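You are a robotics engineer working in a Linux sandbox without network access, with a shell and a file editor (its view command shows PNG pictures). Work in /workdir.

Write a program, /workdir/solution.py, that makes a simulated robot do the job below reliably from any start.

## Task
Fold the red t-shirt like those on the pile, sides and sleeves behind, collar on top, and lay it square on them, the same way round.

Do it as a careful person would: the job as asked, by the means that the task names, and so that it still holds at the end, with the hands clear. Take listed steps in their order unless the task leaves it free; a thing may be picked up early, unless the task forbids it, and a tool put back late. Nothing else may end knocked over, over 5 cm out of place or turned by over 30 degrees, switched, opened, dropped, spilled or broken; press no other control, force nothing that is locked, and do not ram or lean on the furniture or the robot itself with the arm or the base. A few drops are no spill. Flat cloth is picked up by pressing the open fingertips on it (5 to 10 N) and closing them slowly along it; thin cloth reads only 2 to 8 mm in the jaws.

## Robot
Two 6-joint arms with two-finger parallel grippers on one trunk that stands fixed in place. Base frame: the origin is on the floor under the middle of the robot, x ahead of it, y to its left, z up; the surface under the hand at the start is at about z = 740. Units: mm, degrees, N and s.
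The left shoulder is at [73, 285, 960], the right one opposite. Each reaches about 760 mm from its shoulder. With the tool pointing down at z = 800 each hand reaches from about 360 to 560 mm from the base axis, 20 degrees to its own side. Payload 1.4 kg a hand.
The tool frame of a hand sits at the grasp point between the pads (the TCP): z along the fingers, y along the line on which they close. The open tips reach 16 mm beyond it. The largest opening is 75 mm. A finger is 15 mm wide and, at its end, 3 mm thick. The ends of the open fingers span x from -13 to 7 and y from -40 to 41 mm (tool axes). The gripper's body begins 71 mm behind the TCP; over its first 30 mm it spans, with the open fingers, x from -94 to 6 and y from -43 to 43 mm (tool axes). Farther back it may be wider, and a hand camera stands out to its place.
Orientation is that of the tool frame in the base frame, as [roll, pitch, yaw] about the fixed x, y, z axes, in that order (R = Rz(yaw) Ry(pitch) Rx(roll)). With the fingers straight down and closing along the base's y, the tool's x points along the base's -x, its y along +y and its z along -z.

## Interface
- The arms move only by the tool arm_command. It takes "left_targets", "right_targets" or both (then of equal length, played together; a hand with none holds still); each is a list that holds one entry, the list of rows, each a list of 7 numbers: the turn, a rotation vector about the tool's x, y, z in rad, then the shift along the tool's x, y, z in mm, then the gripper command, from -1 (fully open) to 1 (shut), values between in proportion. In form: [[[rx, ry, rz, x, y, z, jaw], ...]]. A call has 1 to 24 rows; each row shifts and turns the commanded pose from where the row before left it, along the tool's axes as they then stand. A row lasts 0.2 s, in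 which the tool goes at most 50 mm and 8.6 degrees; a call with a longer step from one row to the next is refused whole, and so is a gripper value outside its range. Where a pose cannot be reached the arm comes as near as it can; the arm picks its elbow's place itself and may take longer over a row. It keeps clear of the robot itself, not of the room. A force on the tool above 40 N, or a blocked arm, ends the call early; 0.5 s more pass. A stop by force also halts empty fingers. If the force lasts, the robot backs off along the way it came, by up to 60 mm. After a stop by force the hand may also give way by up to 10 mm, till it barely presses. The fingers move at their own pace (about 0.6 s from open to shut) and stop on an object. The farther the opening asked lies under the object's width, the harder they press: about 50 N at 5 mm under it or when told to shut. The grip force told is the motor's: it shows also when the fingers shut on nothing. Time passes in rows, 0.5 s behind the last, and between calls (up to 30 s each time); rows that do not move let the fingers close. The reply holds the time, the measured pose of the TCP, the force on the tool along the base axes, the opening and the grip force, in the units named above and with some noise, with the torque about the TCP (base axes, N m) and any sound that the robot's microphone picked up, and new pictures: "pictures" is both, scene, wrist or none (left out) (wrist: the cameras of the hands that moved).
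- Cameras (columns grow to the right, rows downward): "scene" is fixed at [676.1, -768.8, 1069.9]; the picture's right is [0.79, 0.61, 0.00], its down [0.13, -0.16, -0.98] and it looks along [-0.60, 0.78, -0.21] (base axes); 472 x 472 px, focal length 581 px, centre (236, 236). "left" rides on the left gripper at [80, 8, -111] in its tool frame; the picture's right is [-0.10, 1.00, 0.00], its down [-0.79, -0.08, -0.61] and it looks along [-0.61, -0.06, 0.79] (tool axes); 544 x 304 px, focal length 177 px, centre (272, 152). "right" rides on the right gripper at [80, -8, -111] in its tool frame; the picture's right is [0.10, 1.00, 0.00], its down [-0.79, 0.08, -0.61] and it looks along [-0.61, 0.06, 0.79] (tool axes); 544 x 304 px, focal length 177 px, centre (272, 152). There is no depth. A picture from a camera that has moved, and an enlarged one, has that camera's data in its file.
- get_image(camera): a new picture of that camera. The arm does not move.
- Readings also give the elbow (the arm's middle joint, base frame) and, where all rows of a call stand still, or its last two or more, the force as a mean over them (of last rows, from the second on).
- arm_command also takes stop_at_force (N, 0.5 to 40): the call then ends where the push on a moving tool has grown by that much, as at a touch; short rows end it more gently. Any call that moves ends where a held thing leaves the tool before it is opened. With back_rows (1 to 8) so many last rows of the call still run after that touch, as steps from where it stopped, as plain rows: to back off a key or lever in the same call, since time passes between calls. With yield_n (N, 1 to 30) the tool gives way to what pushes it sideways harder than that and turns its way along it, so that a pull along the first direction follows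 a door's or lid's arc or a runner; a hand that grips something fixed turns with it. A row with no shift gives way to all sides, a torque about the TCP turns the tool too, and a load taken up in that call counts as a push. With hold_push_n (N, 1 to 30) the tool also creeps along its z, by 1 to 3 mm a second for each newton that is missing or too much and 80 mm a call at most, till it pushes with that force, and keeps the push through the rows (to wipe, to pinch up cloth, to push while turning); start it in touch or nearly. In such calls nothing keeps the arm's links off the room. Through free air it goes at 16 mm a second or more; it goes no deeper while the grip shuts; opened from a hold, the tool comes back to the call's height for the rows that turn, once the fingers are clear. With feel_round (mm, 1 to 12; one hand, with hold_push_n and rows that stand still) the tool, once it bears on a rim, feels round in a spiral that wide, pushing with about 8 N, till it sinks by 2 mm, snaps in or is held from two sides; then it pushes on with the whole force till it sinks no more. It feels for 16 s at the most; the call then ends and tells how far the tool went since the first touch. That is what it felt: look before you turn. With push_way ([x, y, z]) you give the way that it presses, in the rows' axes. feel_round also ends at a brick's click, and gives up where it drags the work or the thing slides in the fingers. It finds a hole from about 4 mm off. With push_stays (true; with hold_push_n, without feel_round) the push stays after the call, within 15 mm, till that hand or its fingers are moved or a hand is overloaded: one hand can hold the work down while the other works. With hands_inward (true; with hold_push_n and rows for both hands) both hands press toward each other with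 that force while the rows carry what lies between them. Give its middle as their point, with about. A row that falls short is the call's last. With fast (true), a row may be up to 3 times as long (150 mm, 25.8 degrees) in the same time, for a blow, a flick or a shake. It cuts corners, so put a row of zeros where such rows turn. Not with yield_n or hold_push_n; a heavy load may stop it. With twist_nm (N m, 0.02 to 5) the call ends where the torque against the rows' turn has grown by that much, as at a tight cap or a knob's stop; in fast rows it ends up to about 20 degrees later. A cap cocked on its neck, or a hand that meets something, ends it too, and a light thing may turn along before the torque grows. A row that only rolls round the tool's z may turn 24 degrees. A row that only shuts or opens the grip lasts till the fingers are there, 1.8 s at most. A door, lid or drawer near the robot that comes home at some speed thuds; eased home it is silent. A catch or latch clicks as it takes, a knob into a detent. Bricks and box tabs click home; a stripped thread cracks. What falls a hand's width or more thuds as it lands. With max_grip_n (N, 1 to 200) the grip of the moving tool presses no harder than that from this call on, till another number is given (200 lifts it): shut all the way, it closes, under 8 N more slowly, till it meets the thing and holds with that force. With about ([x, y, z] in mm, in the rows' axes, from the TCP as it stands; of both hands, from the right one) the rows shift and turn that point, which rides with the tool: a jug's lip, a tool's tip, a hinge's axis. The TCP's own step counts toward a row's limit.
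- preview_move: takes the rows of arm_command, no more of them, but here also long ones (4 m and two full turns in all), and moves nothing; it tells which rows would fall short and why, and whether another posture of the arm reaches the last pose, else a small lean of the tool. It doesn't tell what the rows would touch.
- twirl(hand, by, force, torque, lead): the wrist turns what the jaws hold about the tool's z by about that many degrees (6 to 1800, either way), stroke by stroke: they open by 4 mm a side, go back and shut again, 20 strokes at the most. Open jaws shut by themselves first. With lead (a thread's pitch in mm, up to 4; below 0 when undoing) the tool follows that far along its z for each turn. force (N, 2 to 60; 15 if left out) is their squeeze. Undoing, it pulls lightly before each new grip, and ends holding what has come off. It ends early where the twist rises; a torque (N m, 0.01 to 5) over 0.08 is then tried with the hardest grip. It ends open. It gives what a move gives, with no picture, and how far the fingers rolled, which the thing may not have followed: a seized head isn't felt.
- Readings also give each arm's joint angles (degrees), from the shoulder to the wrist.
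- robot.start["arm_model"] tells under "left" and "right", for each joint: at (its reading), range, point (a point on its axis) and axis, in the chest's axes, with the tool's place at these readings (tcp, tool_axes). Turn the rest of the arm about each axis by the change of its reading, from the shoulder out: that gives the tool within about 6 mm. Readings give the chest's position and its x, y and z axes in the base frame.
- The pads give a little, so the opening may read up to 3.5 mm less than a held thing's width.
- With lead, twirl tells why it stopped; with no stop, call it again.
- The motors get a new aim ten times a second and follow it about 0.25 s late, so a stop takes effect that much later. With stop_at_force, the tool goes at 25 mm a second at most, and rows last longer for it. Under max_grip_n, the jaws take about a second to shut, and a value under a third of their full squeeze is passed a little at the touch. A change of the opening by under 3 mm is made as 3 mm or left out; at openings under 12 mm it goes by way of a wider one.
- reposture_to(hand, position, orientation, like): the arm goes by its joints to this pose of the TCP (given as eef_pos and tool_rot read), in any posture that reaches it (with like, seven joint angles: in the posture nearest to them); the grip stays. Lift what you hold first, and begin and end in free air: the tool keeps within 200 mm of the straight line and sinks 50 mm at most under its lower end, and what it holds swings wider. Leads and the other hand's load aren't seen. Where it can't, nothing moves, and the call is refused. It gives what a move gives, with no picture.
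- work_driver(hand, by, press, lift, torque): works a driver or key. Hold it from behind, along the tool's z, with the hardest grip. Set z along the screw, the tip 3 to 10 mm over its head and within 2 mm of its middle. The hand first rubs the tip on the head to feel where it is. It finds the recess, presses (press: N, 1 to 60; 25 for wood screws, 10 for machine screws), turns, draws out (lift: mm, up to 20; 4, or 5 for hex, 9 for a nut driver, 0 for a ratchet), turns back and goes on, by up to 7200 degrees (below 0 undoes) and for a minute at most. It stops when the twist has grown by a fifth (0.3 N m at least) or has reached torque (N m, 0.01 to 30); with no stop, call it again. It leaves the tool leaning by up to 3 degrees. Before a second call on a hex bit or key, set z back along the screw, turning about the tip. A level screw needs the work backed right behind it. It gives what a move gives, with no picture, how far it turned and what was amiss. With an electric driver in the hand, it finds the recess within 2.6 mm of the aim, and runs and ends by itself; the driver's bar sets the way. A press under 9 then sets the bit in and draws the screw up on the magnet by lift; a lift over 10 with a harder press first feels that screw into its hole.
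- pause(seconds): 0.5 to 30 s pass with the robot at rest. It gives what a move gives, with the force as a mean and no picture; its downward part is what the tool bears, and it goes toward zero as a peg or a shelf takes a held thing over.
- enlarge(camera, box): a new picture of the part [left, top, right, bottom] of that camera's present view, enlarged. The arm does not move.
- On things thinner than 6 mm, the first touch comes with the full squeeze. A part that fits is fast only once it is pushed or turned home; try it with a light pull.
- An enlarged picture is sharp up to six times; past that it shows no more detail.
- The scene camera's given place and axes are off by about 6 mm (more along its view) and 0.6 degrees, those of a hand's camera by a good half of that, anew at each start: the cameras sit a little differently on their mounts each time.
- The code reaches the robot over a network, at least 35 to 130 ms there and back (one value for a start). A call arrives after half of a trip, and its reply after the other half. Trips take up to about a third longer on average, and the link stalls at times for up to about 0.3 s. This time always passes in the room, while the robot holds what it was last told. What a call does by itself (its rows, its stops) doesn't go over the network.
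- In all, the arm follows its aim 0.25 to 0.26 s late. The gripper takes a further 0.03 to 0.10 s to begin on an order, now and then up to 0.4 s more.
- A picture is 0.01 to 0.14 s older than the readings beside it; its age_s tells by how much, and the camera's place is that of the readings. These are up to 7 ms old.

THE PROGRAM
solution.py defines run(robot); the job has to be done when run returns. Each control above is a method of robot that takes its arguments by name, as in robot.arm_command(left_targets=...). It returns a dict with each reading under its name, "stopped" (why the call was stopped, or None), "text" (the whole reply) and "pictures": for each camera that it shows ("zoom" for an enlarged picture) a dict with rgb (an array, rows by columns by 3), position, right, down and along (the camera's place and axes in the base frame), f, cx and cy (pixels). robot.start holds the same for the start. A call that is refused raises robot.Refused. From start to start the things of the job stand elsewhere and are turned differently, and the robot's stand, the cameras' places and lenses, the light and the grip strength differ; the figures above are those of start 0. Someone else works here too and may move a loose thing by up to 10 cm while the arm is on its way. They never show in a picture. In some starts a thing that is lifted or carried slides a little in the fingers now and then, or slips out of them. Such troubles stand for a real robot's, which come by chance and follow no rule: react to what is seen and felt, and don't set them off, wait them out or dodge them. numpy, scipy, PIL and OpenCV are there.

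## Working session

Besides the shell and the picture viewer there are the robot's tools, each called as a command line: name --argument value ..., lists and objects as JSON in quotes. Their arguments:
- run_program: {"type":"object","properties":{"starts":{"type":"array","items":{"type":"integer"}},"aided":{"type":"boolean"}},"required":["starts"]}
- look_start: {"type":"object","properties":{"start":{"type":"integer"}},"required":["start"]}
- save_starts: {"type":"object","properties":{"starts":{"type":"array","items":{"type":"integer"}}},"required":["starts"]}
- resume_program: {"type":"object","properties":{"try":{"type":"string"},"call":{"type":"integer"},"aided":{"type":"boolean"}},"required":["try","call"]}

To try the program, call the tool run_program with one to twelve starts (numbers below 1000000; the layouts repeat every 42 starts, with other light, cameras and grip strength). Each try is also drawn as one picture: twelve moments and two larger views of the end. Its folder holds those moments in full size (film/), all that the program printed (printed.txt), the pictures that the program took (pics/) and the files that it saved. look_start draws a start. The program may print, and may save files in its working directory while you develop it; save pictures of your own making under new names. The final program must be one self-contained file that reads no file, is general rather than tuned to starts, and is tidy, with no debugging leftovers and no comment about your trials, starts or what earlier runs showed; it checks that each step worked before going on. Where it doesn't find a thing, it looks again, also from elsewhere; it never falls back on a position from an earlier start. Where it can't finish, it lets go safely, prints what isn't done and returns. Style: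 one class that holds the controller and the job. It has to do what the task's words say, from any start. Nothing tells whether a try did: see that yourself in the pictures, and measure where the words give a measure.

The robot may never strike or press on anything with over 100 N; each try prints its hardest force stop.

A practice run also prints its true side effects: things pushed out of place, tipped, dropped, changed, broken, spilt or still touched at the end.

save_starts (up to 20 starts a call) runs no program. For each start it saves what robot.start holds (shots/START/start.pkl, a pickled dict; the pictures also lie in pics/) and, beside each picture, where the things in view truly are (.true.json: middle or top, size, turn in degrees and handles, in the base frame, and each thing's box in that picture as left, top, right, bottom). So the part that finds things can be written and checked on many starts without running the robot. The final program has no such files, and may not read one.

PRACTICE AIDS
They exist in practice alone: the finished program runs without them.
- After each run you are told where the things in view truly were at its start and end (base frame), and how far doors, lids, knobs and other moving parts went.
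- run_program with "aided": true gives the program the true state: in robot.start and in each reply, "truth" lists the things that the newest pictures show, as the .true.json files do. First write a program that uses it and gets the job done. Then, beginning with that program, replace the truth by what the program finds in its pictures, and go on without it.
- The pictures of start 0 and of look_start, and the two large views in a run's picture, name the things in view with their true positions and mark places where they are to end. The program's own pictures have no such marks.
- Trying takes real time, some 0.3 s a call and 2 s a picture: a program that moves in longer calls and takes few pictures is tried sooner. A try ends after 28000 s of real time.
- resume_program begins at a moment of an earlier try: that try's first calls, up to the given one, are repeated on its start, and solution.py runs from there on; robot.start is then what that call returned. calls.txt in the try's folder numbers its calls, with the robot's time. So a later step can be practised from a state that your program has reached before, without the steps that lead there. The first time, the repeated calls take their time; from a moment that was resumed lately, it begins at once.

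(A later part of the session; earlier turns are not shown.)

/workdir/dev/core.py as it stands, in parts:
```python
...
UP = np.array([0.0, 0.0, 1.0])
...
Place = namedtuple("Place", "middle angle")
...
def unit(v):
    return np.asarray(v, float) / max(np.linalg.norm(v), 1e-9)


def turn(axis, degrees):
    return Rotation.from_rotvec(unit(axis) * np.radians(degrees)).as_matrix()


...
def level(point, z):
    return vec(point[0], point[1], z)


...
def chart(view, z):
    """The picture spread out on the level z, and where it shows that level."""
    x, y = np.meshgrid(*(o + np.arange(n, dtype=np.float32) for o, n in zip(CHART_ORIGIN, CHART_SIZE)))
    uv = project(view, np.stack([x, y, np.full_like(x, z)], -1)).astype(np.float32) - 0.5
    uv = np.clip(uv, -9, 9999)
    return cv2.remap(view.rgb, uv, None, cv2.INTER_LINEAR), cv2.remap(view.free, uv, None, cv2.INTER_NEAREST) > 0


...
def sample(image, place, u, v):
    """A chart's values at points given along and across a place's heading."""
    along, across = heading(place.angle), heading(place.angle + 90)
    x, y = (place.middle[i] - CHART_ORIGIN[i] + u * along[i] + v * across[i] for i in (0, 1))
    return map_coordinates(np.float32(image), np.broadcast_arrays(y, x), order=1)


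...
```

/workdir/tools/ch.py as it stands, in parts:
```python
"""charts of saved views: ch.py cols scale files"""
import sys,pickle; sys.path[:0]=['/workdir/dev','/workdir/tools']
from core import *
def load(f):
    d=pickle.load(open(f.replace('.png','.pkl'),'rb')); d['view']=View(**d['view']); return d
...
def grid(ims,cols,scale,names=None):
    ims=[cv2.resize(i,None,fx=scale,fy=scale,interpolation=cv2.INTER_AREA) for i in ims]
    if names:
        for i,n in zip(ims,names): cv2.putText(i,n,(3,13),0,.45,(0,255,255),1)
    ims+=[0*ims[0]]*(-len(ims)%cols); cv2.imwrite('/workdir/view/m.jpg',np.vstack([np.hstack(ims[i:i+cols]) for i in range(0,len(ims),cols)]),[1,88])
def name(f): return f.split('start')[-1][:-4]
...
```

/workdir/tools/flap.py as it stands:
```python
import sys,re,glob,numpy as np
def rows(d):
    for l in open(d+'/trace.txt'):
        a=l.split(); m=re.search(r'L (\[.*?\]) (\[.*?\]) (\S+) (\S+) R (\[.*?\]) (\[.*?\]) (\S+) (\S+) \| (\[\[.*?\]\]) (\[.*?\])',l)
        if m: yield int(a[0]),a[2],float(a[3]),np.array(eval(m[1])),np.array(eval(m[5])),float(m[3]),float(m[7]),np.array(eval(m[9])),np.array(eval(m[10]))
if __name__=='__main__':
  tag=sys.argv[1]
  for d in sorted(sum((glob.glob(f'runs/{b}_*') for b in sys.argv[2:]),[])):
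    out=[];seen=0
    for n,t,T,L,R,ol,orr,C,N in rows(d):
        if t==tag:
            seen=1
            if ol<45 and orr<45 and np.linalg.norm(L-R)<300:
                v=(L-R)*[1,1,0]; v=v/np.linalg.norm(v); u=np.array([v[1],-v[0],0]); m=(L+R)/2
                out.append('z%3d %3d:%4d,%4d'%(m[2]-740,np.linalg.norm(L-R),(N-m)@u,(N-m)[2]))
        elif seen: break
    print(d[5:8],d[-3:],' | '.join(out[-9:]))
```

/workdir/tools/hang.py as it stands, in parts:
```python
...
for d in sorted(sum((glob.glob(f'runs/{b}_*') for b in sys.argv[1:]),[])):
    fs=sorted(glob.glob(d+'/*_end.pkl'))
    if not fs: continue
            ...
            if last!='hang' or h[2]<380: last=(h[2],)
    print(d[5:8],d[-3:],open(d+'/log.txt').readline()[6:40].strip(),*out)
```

View /workdir/view/m.jpg

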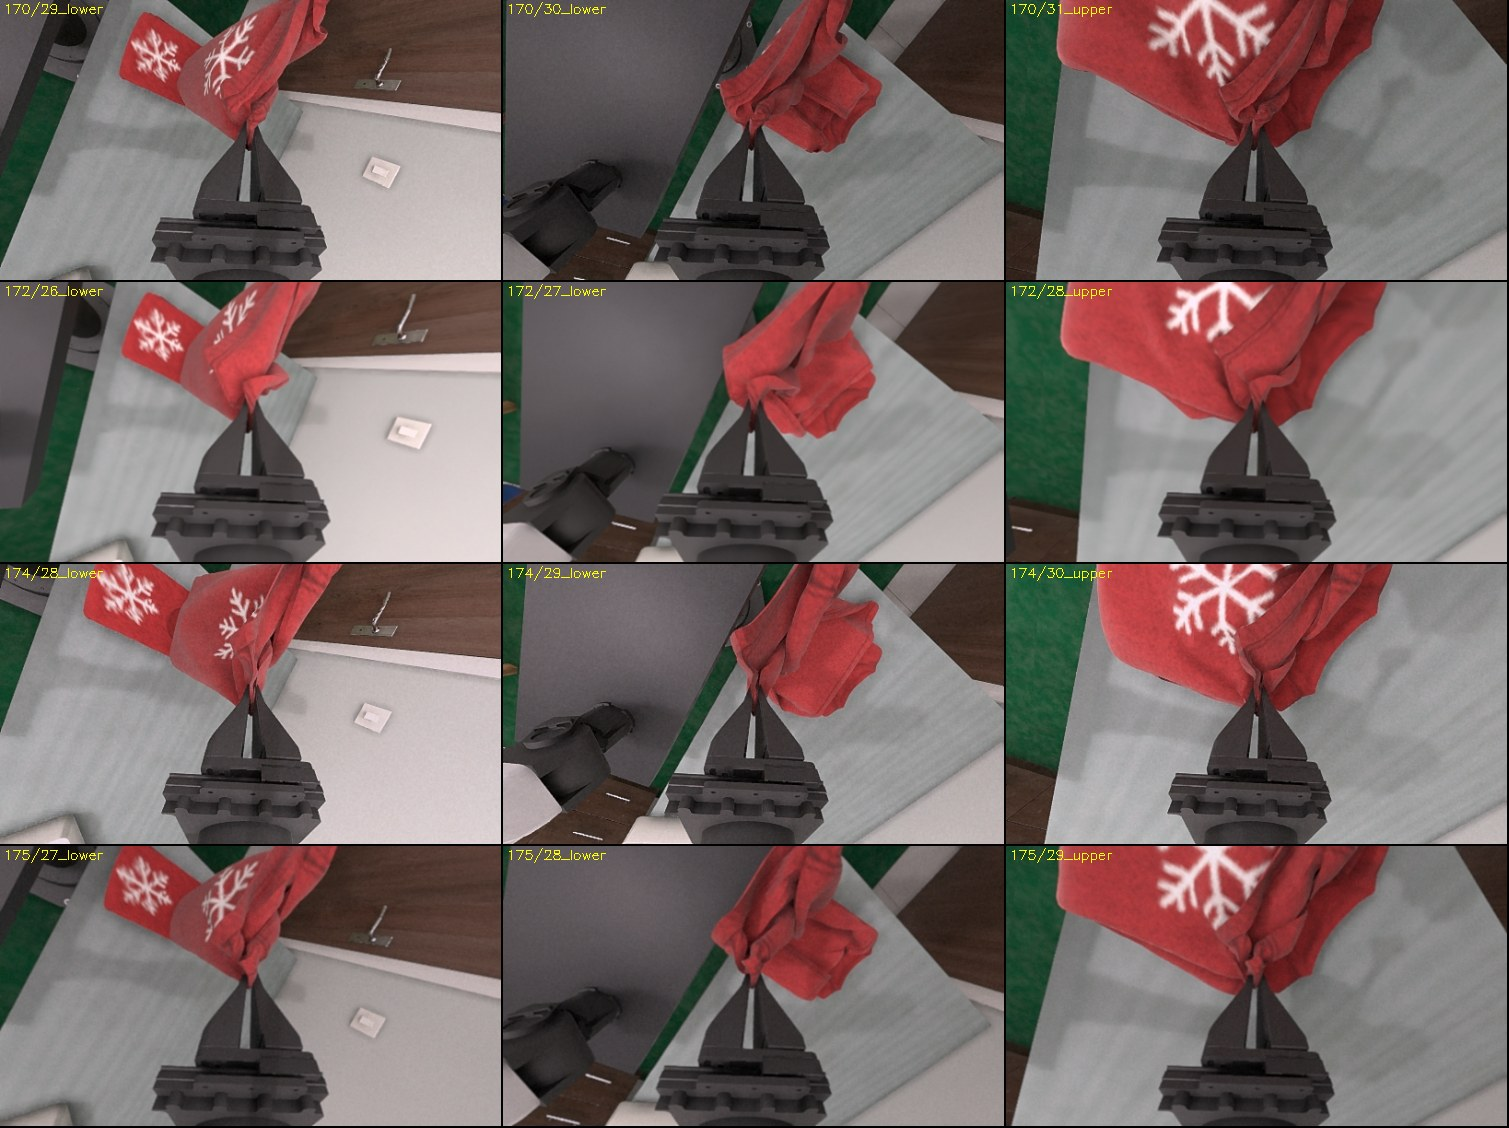

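```bash
cd /workdir; python3 - <<'E'
import sys,re,glob,pickle,numpy as np
sys.path[:0]=['/workdir/dev','/workdir/tools']
from ch import *
from flap import rows
for d in sorted(glob.glob('runs/02[234]_start*')):
    fs=sorted(glob.glob(d+'/*_end.pkl'))
    if not fs: continue
    D=load(fs[0]); P=Place(*D['pile']); off=D['off']; R=turn(UP,P.angle); last=0; H=None
    for n,t,T,L,Rr,ol,orr,C,N in rows(d):
        if t not in('shake','hang','lay','heap','flat','first','cal') and np.linalg.norm(L-Rr)<160 and ol<12 and orr<12 and (L[2]+Rr[2])/2>1150 and abs((L[1]+Rr[1])/2-P.middle[1])<40:
            v=unit(level(L-Rr,0)); M=np.array([[v[1],-v[0],0],v,UP]).T; H=((np.r_[C,[N]]+off-(L+Rr)/2)@M).round().astype(int); o=(ol,orr); last+=1
            if last==2: break
    L=[re.sub(r', ',',',l) for l in open(d+'/log.txt').read().split('\n')]
    p=[l for l in L if ' lift pinch' in l][:2]; st=[(l,L[i+1]) for i,l in enumerate(L) if ' strip neck' in l][-1]
    e=re.findall(r'\[(.*?)\]',st[1]); e=[x.split()[:3] for x in e] if 'edges' in st[1] else ''
    if H is not None: print(d[6:8],d[-3:],'ang',st[0].split()[4],'| L',H[0],H[3],'%.1f'%o[0],'| R',H[1],H[2],'%.1f'%o[1],'| N',H[4],*[x.split()[4] for x in p],*[','.join(x) for x in e])
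E
```

```text
22 157 ang 13.9 | L [  58   21 -366] [  0  98 -54] 3.2 | R [  32  -35 -360] [ 45 -48 -56] 3.5 | N [-21   0 -20] [34,72,26] [33,-61,20] 89,92,89 100,105,104
22 158 ang 4.3 | L [  27   30 -370] [ 16 110 -81] 4.8 | R [  55  -45 -365] [ 29  29 -53] 4.4 | N [-23  17 -14] [35,62,22] [35,-76,19] 95,100,100 82,86,88
22 159 ang 0.3 | L [  91   75 -344] [ 68  13 -42] 7.8 | R [  47  -48 -360] [ 64  -2 -30] 4.4 | N [-19   8 -16] [35,68,24] [34,-67,20] 92,92,89 94,94,96
22 163 ang 10.8 | L [  52   71 -347] [ 33 116 -38] 3.3 | R [  21 -111 -376] [ 60 -15 -91] 4.6 | N [-14   6 -15] [35,70,22] [33,-66,19] 93,95,101 105,101,96
22 164 ang 3.2 | L [  86   78 -374] [ 46  -8 -82] 3.8 | R [  37 -122 -386] [  42   -6 -108] 3.4 | N [-21  16  -2] [29,61,26] [29,-76,20] 86,96,104 81,83,88
22 165 ang 8.0 | L [   8    0 -342] [ 45  91 -52] 3.2 | R [  25  -84 -384] [ 60  17 -68] 4.4 | N [-30  11 -24] [30,63,26] [29,-79,20] 96,101,103 85,86,87
22 166 ang 12.2 | L [  63   26 -367] [ 45 -11 -73] 4.5 | R [  87  -81 -377] [ 23  17 -86] 3.9 | N [-24  15 -14] [36,63,24] [32,-72,18] 86,91,92 82,85,88
22 167 ang 11.4 | L [  63    4 -353] [ 41  87 -52] 2.9 | R [  81  -53 -375] [ 38   6 -55] 3.9 | N [-33 -10   1] [34,68,25] [35,-67,22] 89,89,85 90,94,95
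22 168 ang 7.4 | L [  39   99 -346] [ 41  37 -68] 5.5 | R [  51  -43 -360] [ 25  20 -38] 5.0 | N [-21   7 -22] [35,67,26] [36,-66,21] 88,90,89 89,90,93
23 169 ang 4.3 | L [  62  131 -346] [ 30   6 -53] 4.4 | R [  65  -49 -369] [ 47 -32 -91] 3.6 | N [-28   4  -4] [34,89,24] [34,-48,21] 77,72,70 111,116,120
23 170 ang 16.7 | L [  47    3 -366] [ 22  82 -60] 4.8 | R [  53  -43 -362] [ 57   0 -64] 5.2 | N [-21   5 -16] [33,65,27] [33,-72,20] 89,89,91 86,84,83
23 171 ang 1.8 | L [  31   16 -352] [ 63 -10 -66] 7.3 | R [  35  -37 -368] [ 16   5 -70] 6.8 | N [-32  16 -18] [34,61,25] [34,-76,20] 93,95,92 80,82,86
23 172 ang 17.6 | L [  64   81 -356] [ 43 -14 -60] 4.5 | R [  52  -54 -360] [ 47 -46 -46] 5.1 | N [-22  12 -26] [34,61,21] [33,-76,20] 98,100,100 84,84,81
23 173 ang -2.6 | L [  55   43 -335] [ 0 93  4] 4.5 | R [  50  -33 -359] [ 54 -51 -58] 4.2 | N [-12 -34 -30] [33,108,26] [35,-29,20] 61,57,53 136,139,139
23 174 ang -1.6 | L [  47   98 -358] [ 54 -32 -64] 3.2 | R [  61  -90 -368] [ 40  -4 -78] 4.0 | N [-25  22  -6] [34,58,24] [36,-79,20] 93,95,96 70,74,80
23 175 ang 17.2 | L [  50   77 -362] [ 53 -10 -82] 6.6 | R [  28  -21 -358] [ 25   5 -78] 4.3 | N [-35  14 -12] [34,68,22] [34,-70,20] 84,83,86 83,83,81
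23 177 ang 2.7 | L [  82   65 -350] [ 38 -28 -63] 4.4 | R [  72  -41 -366] [ 30  17 -45] 4.2 | N [-20  20 -16] [34,56,23] [31,-82,20] 98,98,98 74,72,70
23 178 ang 0.5 | L [  43   13 -350] [ 67  10 -49] 7.0 | R [  64  -42 -373] [ 49 -23 -48] 4.3 | N [-20   9 -20] [33,66,22] [35,-71,22] 94,90,84 82,84,89
23 179 ang -5.8 | L [  88   88 -308] [29 61  2] 5.0 | R [  49  -61 -370] [ 61  14 -54] 3.5 | N [-29 -13 -20] [34,84,25] [35,-51,20] 71,72,72 102,106,105
23 180 ang 18.4 | L [  52   36 -369] [ 48  -5 -67] 6.9 | R [  49  -50 -363] [ 22  24 -34] 7.1 | N [-27  28 -14] [35,52,23] [33,-83,21] 101,104,111 76,74,71
24 182 ang 5.2 | L [  45  141 -332] [ 67  21 -40] 3.9 | R [  57  -21 -361] [ 29  26 -44] 4.7 | N [-26   3 -14] [36,74,22] [34,-63,20] 80,80,79 94,91,91
24 183 ang 1.7 | L [  62   47 -337] [ 39  31 -42] 4.1 | R [  59  -12 -368] [ 27 -24 -63] 3.6 | N [-23   7 -14] [34,69,22] [32,-69,19] 81,84,84 83,79,85
24 184 ang -2.0 | L [  51   99 -340] [ 34   8 -48] 7.1 | R [  36  -23 -372] [ 64 -73 -72] 4.3 | N [-15   0 -18] [35,76,23] [35,-59,21] 85,79,82 103,99,99
24 189 ang -3.4 | L [  48   -6 -350] [ 37  52 -50] 3.2 | R [  44  -52 -360] [ 56 -15 -76] 4.3 | N [-19   7 -22] [35,68,25] [34,-68,20] 90,89,95 91,93,92
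24 190 ang -9.5 | L [  35   -2 -348] [ 52  38 -40] 5.0 | R [ 105 -101 -312] [ 37 -13 -24] 5.8 | N [-21  28 -18] [35,47,25] [32,-89,19] 106,110,113 72,65,69
24 198 ang 4.7 | L [  55   69 -344] [ 60   8 -60] 4.6 | R [  54  -38 -351] [ 41   6 -43] 4.8 | N [-24  10 -25] [35,61,23] [34,-74,19] 91,92,93 80,78,79
24 215 ang -12.7 | L [  70   77 -336] [ 60 -40 -59] 2.9 | R [  74  -59 -361] [ 37  13 -54] 4.4 | N [-29   5 -29] [35,54,24] [35,-80,19] 100,94,85 62,68,81
24 218 ang -6.2 | L [  75   62 -357] [ 47 -48 -57] 5.1 | R [  60  -11 -363] [ 33  12 -35] 4.1 | N [-16   9 -17] [35,63,26] [32,-71,19] 91,90,88 78,81,86
24 219 ang 14.5 | L [  31  -16 -354] [ 62  67 -52] 4.2 | R [  77  -57 -363] [ 29  17 -44] 4.3 | N [-15   7 -19] [35,63,24] [33,-72,20] 100,96,93 88,89,83
24 221 ang -0.5 | L [  60  120 -349] [ 61  -3 -58] 3.6 | R [  48  -41 -356] [ 26  29 -59] 3.9 | N [-14  11 -30] [33,62,26] [34,-73,20] 89,91,89 80,82,86
```

```bash
cd /workdir; python3 - <<'E'
import sys,re,glob,pickle,numpy as np
sys.path[:0]=['/workdir/dev','/workdir/tools']
from ch import *
for d in sorted(glob.glob('runs/02[234]_start*')):
    L=[re.sub(r', ',',',l) for l in open(d+'/log.txt').read().split('\n')]
    st=[(l,L[i+1]) for i,l in enumerate(L) if ' strip neck' in l]
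    if not st: continue
    e=[x.split()[:5] for x in re.findall(r'\[(.*?)\]',st[0][1])]
    ed=[l.split(' ',3)[3] for l in L if 'sleeve edge' in l]; p=[l.split()[4] for l in L if ' sleeve pinch' in l]
    c=eval('[['+st[0][0].split(' [[')[1]); fl=[l for l in L if ' flat neck' in l][-1]
    print(d[6:8],d[-3:],L[0][6:16].replace(' ',''),'flat',fl.split()[4],fl.split()[6],'|',*p[-2:],*ed,'| strip',*st[0][0].split()[3:7:1][:2],st[0][0].split()[6],*[','.join(x) for x in e],c[2][:2],c[3][:2])
E
```

```text
22 157 (1,0,70,90 flat 20.4 1.11 | [116,-192,18] [113,193,18] 112.0 [112,-47,27] 106.0 [107,38,30] | strip [-5,6] 17.0 0.12 89,90,87,84,83 101,103,103,102,106 [99, -19] [119, 33]
22 158 (1,78,110, flat 17.4 1.22 | [109,-192,20] [111,193,17] 112.0 [104,-50,24] 110.0 [105,43,28] | strip [7,26] 9.0 0.11 98,102,104,102,99 74,80,88,95,101 [117, 11] [139, 39]
22 159 (2,0,90,75 flat 17.8 0.83 | [113,-194,17] [116,193,18] 115.0 [111,-45,23] 111.0 [112,41,30] | strip [-3,13] 16.6 0.11 95,96,97,96,97 91,92,88,86,89 [88, -25] [92, 39]
22 161 (1,0,70,10 flat 17.0 0.86 | [129,-180,19] [110,194,19] 107.0 [125,-63,25] 109.0 [104,45,31] | strip [-6,4] 16.8 0.22 108,103,104,105,110 92,93,92,90,92 [105, -46] [121, 12]
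22 163 (1,0,110,9 flat 15.5 1.16 | [115,-193,17] [113,194,18] 105.0 [110,-45,25] 110.0 [111,41,30] | strip [-13,4] 9.9 0.48 78,76,80,79,80 108,108,111,111,113 [113, 40] [95, 54]
22 164 (1,72,70,9 flat 18.4 1.09 | [118,-194,18] [115,176,18] 109.0 [115,-49,27] 110.0 [110,61,28] | strip [17,12] 16.6 0.16 86,98,107,123,116 79,83,90,94,93 [109, -54] [122, 57]
22 165 (2,0,90,90 flat 19.2 1.13 | [115,-183,18] [119,191,18] 106.0 [110,-59,24] 108.0 [115,44,30] | strip [-7,19] 17.5 0.14 96,99,101,105,108 86,83,82,80,81 [78, -22] [111, 10]
22 166 (1,78,90,1 flat 17.8 1.19 | [119,-194,16] [119,194,17] 119.0 [116,-44,28] 111.0 [113,45,24] | strip [14,13] 15.1 0.13 85,91,91,87,82 86,88,92,93,96 [131, 15] [136, 8]
22 167 (2,78,70,7 flat 14.8 0.68 | [118,-185,18] [123,194,20] 114.0 [114,-55,27] 111.0 [118,42,28] | strip [10,9] 11.4 0.17 89,89,85,93,94 90,94,95,98,100 [114, 12] [151, 13]
22 168 (1,0,110,7 flat 18.1 0.97 | [114,-192,18] [112,188,17] 105.0 [111,-47,27] 107.0 [108,48,26] | strip [-12,7] 16.0 0.12 87,90,90,91,92 89,90,90,90,93 [113, 23] [111, -28]
23 169 (93,2,'C15 flat 16.6 0.86 | [130,-175,18] [117,194,18] 109.0 [128,-56,27] 106.0 [115,36,29] | strip [-9,-14] 10.5 0.50 76,72,69,62,56 111,116,118,119,125 [135, 10] [95, 7]
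23 170 (96,-6,'S0 flat 17.8 1.02 | [126,-183,19] [116,193,19] 109.0 [122,-56,27] 108.0 [112,38,30] | strip [-7,17] 16.7 0.14 89,89,91,92,96 86,84,83,81,82 [93, 2] [92, 4]
23 171 (93,-6,'D4 flat 29.2 1.02 | [123,-187,19] [116,195,19] 113.0 [118,-45,26] 107.0 [112,33,32] | strip [-9,5] 30.0 0.15 96,99,98,95,94 80,80,81,81,83 [109, 0] [105, -28]
23 172 (96,2,'C15 flat 17.4 0.89 | [126,-176,18] [115,193,18] 110.0 [125,-61,26] 107.0 [112,40,31] | strip [-9,17] 17.6 0.14 98,100,100,107,110 84,84,81,78,77 [100, -47] [89, 35]
23 173 (93,2,'S0 flat 13.3 1.99 | [105,-195,17] [70,175,21] 112.0 [105,-38,25] 112.0 [65,57,27] | strip [-21,-30] 5.5 0.38 59,52,46,38,33 136,138,139,146,156 [124, 14] [78, 57]
23 174 (96,-6,'D4 flat 18.5 1.10 | [131,-192,19] [121,194,19] 112.0 [127,-45,24] 106.0 [116,39,31] | strip [-10,-9] 20.5 0.12 100,97,98,100,100 76,76,76,77,79 [129, -16] [111, -12]
23 175 (93,-6,'C1 flat 17.8 1.18 | [138,-193,17] [121,193,18] 112.0 [135,-42,26] 108.0 [119,31,30] | strip [-7,16] 17.2 0.12 84,83,86,86,87 83,83,81,79,79 [123, 17] [120, -18]
23 176 (96,2,'S0 flat 20.0 1.59 | [110,-194,19] [104,190,19] 115.0 [106,-48,25] 109.0 [98,45,26] | strip [123,-123] 72.6 1.51 89,152,179,204,211 52,45,30,14,0 [37, 27] [121, -54]
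23 177 (93,2,'D45 flat 17.3 1.17 | [115,-194,19] [112,194,20] 110.0 [111,-37,23] 107.0 [110,32,32] | strip [-5,18] 17.8 0.16 96,96,95,98,101 76,75,74,74,75 [101, -3] [103, -70]
23 178 (96,-6,'C1 flat 16.6 1.37 | [127,-194,20] [116,195,17] 103.0 [123,-46,25] 115.0 [112,41,30] | strip [-11,-3] 21.7 0.15 103,101,102,111,117 74,69,69,65,64 [103, -42] [90, 8]
23 179 (93,-6,'S0 flat 19.9 1.66 | [99,-194,20] [96,174,20] 100.0 [96,-40,25] 106.0 [93,52,29] | strip [-15,-21] 11.1 0.54 77,75,69,63,57 99,106,110,116,123 [81, 7] [71, 68]
23 180 (93,-6,'C1 flat 16.7 1.18 | [118,-190,18] [118,194,17] 101.0 [114,-40,25] 99.0 [114,31,30] | strip [-8,23] 18.4 0.13 101,104,111,114,117 76,74,71,68,66 [96, 11] [106, -34]
24 182 zPbaW flat 17.1 0.60 | [116,-190,20] [115,194,18] 111.0 [111,-41,25] 106.0 [111,33,32] | strip [-1,14] 12.7 0.34 76,77,78,76,76 89,92,92,92,96 [93, 22] [106, -2]
24 183 cPba flat 23.0 0.90 | [116,-180,17] [111,194,20] 114.0 [113,-53,23] 107.0 [104,33,30] | strip [-8,7] 21.2 0.16 80,82,85,84,85 85,85,84,85,89 [120, -18] [97, -8]
24 184 zWbc flat 18.7 1.38 | [107,-187,18] [98,178,18] 110.0 [107,-47,26] 109.0 [92,52,24] | strip [-15,9] 18.3 0.60 78,75,74,76,82 87,85,81,78,80 [132, -57] [104, 7]
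24 189 zPab flat 22.7 0.99 | [126,-190,18] [116,193,20] 107.0 [123,-42,27] 109.0 [109,33,27] | strip [-9,4] 22.6 0.10 99,100,99,100,100 87,87,84,82,87 [136, -21] [91, -45]
24 190 aWbc flat 17.8 1.32 | [79,-187,20] [104,196,19] 110.0 [77,-47,26] 118.0 [97,33,32] | strip [-22,-15] 18.2 0.72 93,97,103,106,108 58,55,60,69,79 [107, -21] [86, -8]
24 198 cWab flat 12.8 0.76 | [108,-194,20] [108,187,18] 111.0 [100,-33,19] 108.0 [108,38,30] | strip [-7,23] 5.3 0.67 86,86,83,79,74 66,71,74,78,85 [71, -16] [103, -70]
24 215 zWcbP flat 11.0 0.86 | [106,-195,19] [107,195,20] 111.0 [100,-37,26] 111.0 [107,35,34] | strip [-1,33] 14.6 1.19 74,82,91,98,106 61,56,51,47,46 [100, -10] [90, -29]
24 218 zWac flat 20.1 0.91 | [120,-193,19] [107,189,18] 107.0 [117,-42,25] 105.0 [105,38,27] | strip [-8,20] 18.8 0.12 95,95,94,97,100 76,75,76,77,77 [97, -5] [103, -68]
24 219 aPcbW flat 20.1 0.93 | [118,-196,19] [123,194,20] 106.0 [110,-36,23] 121.0 [120,35,31] | strip [0,43] 7.3 1.49 85,82,74,74,72 60,62,63,67,77 [112, -12] [123, -51]
24 221 zPca flat 15.3 0.62 | [106,-196,20] [121,179,16] 110.0 [104,-39,29] 104.0 [120,50,29] | strip [-2,8] 13.7 0.10 87,87,87,85,84 89,90,89,89,92 [96, 10] [90, -45]
```

```bash
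cd /workdir; python3 - <<'E'
import sys,glob; sys.path[:0]=['tools','dev']
from ch import *
rows=[[],[],[],[]];nm=[[],[],[],[]]
for s in (219,190,198,215,184,221):
    fs=sorted(glob.glob(f'runs/024_start{s}/*_flat.pkl'))[-1:]+sorted(glob.glob(f'runs/024_start{s}/*_sleeve.pkl'))+sorted(glob.glob(f'runs/024_start{s}/*_strip.pkl'))[:1]
    N=Place(*load(fs[1])['N'])
    for i,f in enumerate(fs):
        d=load(f); rgb=chart(d['view'],748)[0]; u=np.arange(260,-50,-1.)[:,None]; v=np.arange(250,-250,-1.)[None]
        im=np.uint8(np.dstack([sample(rgb[...,c],N,u,v) for c in(2,1,0)])); im[:,[250-93,250,250+93]]=(0,255,0); rows[i].append(im); nm[i].append(name(f))
o=[(i,j) for j in range(6) for i in range(4)]
grid([rows[i][j] for i,j in o],4,0.78,[nm[i][j] for i,j in o])
E
```

```text
(no output)
```

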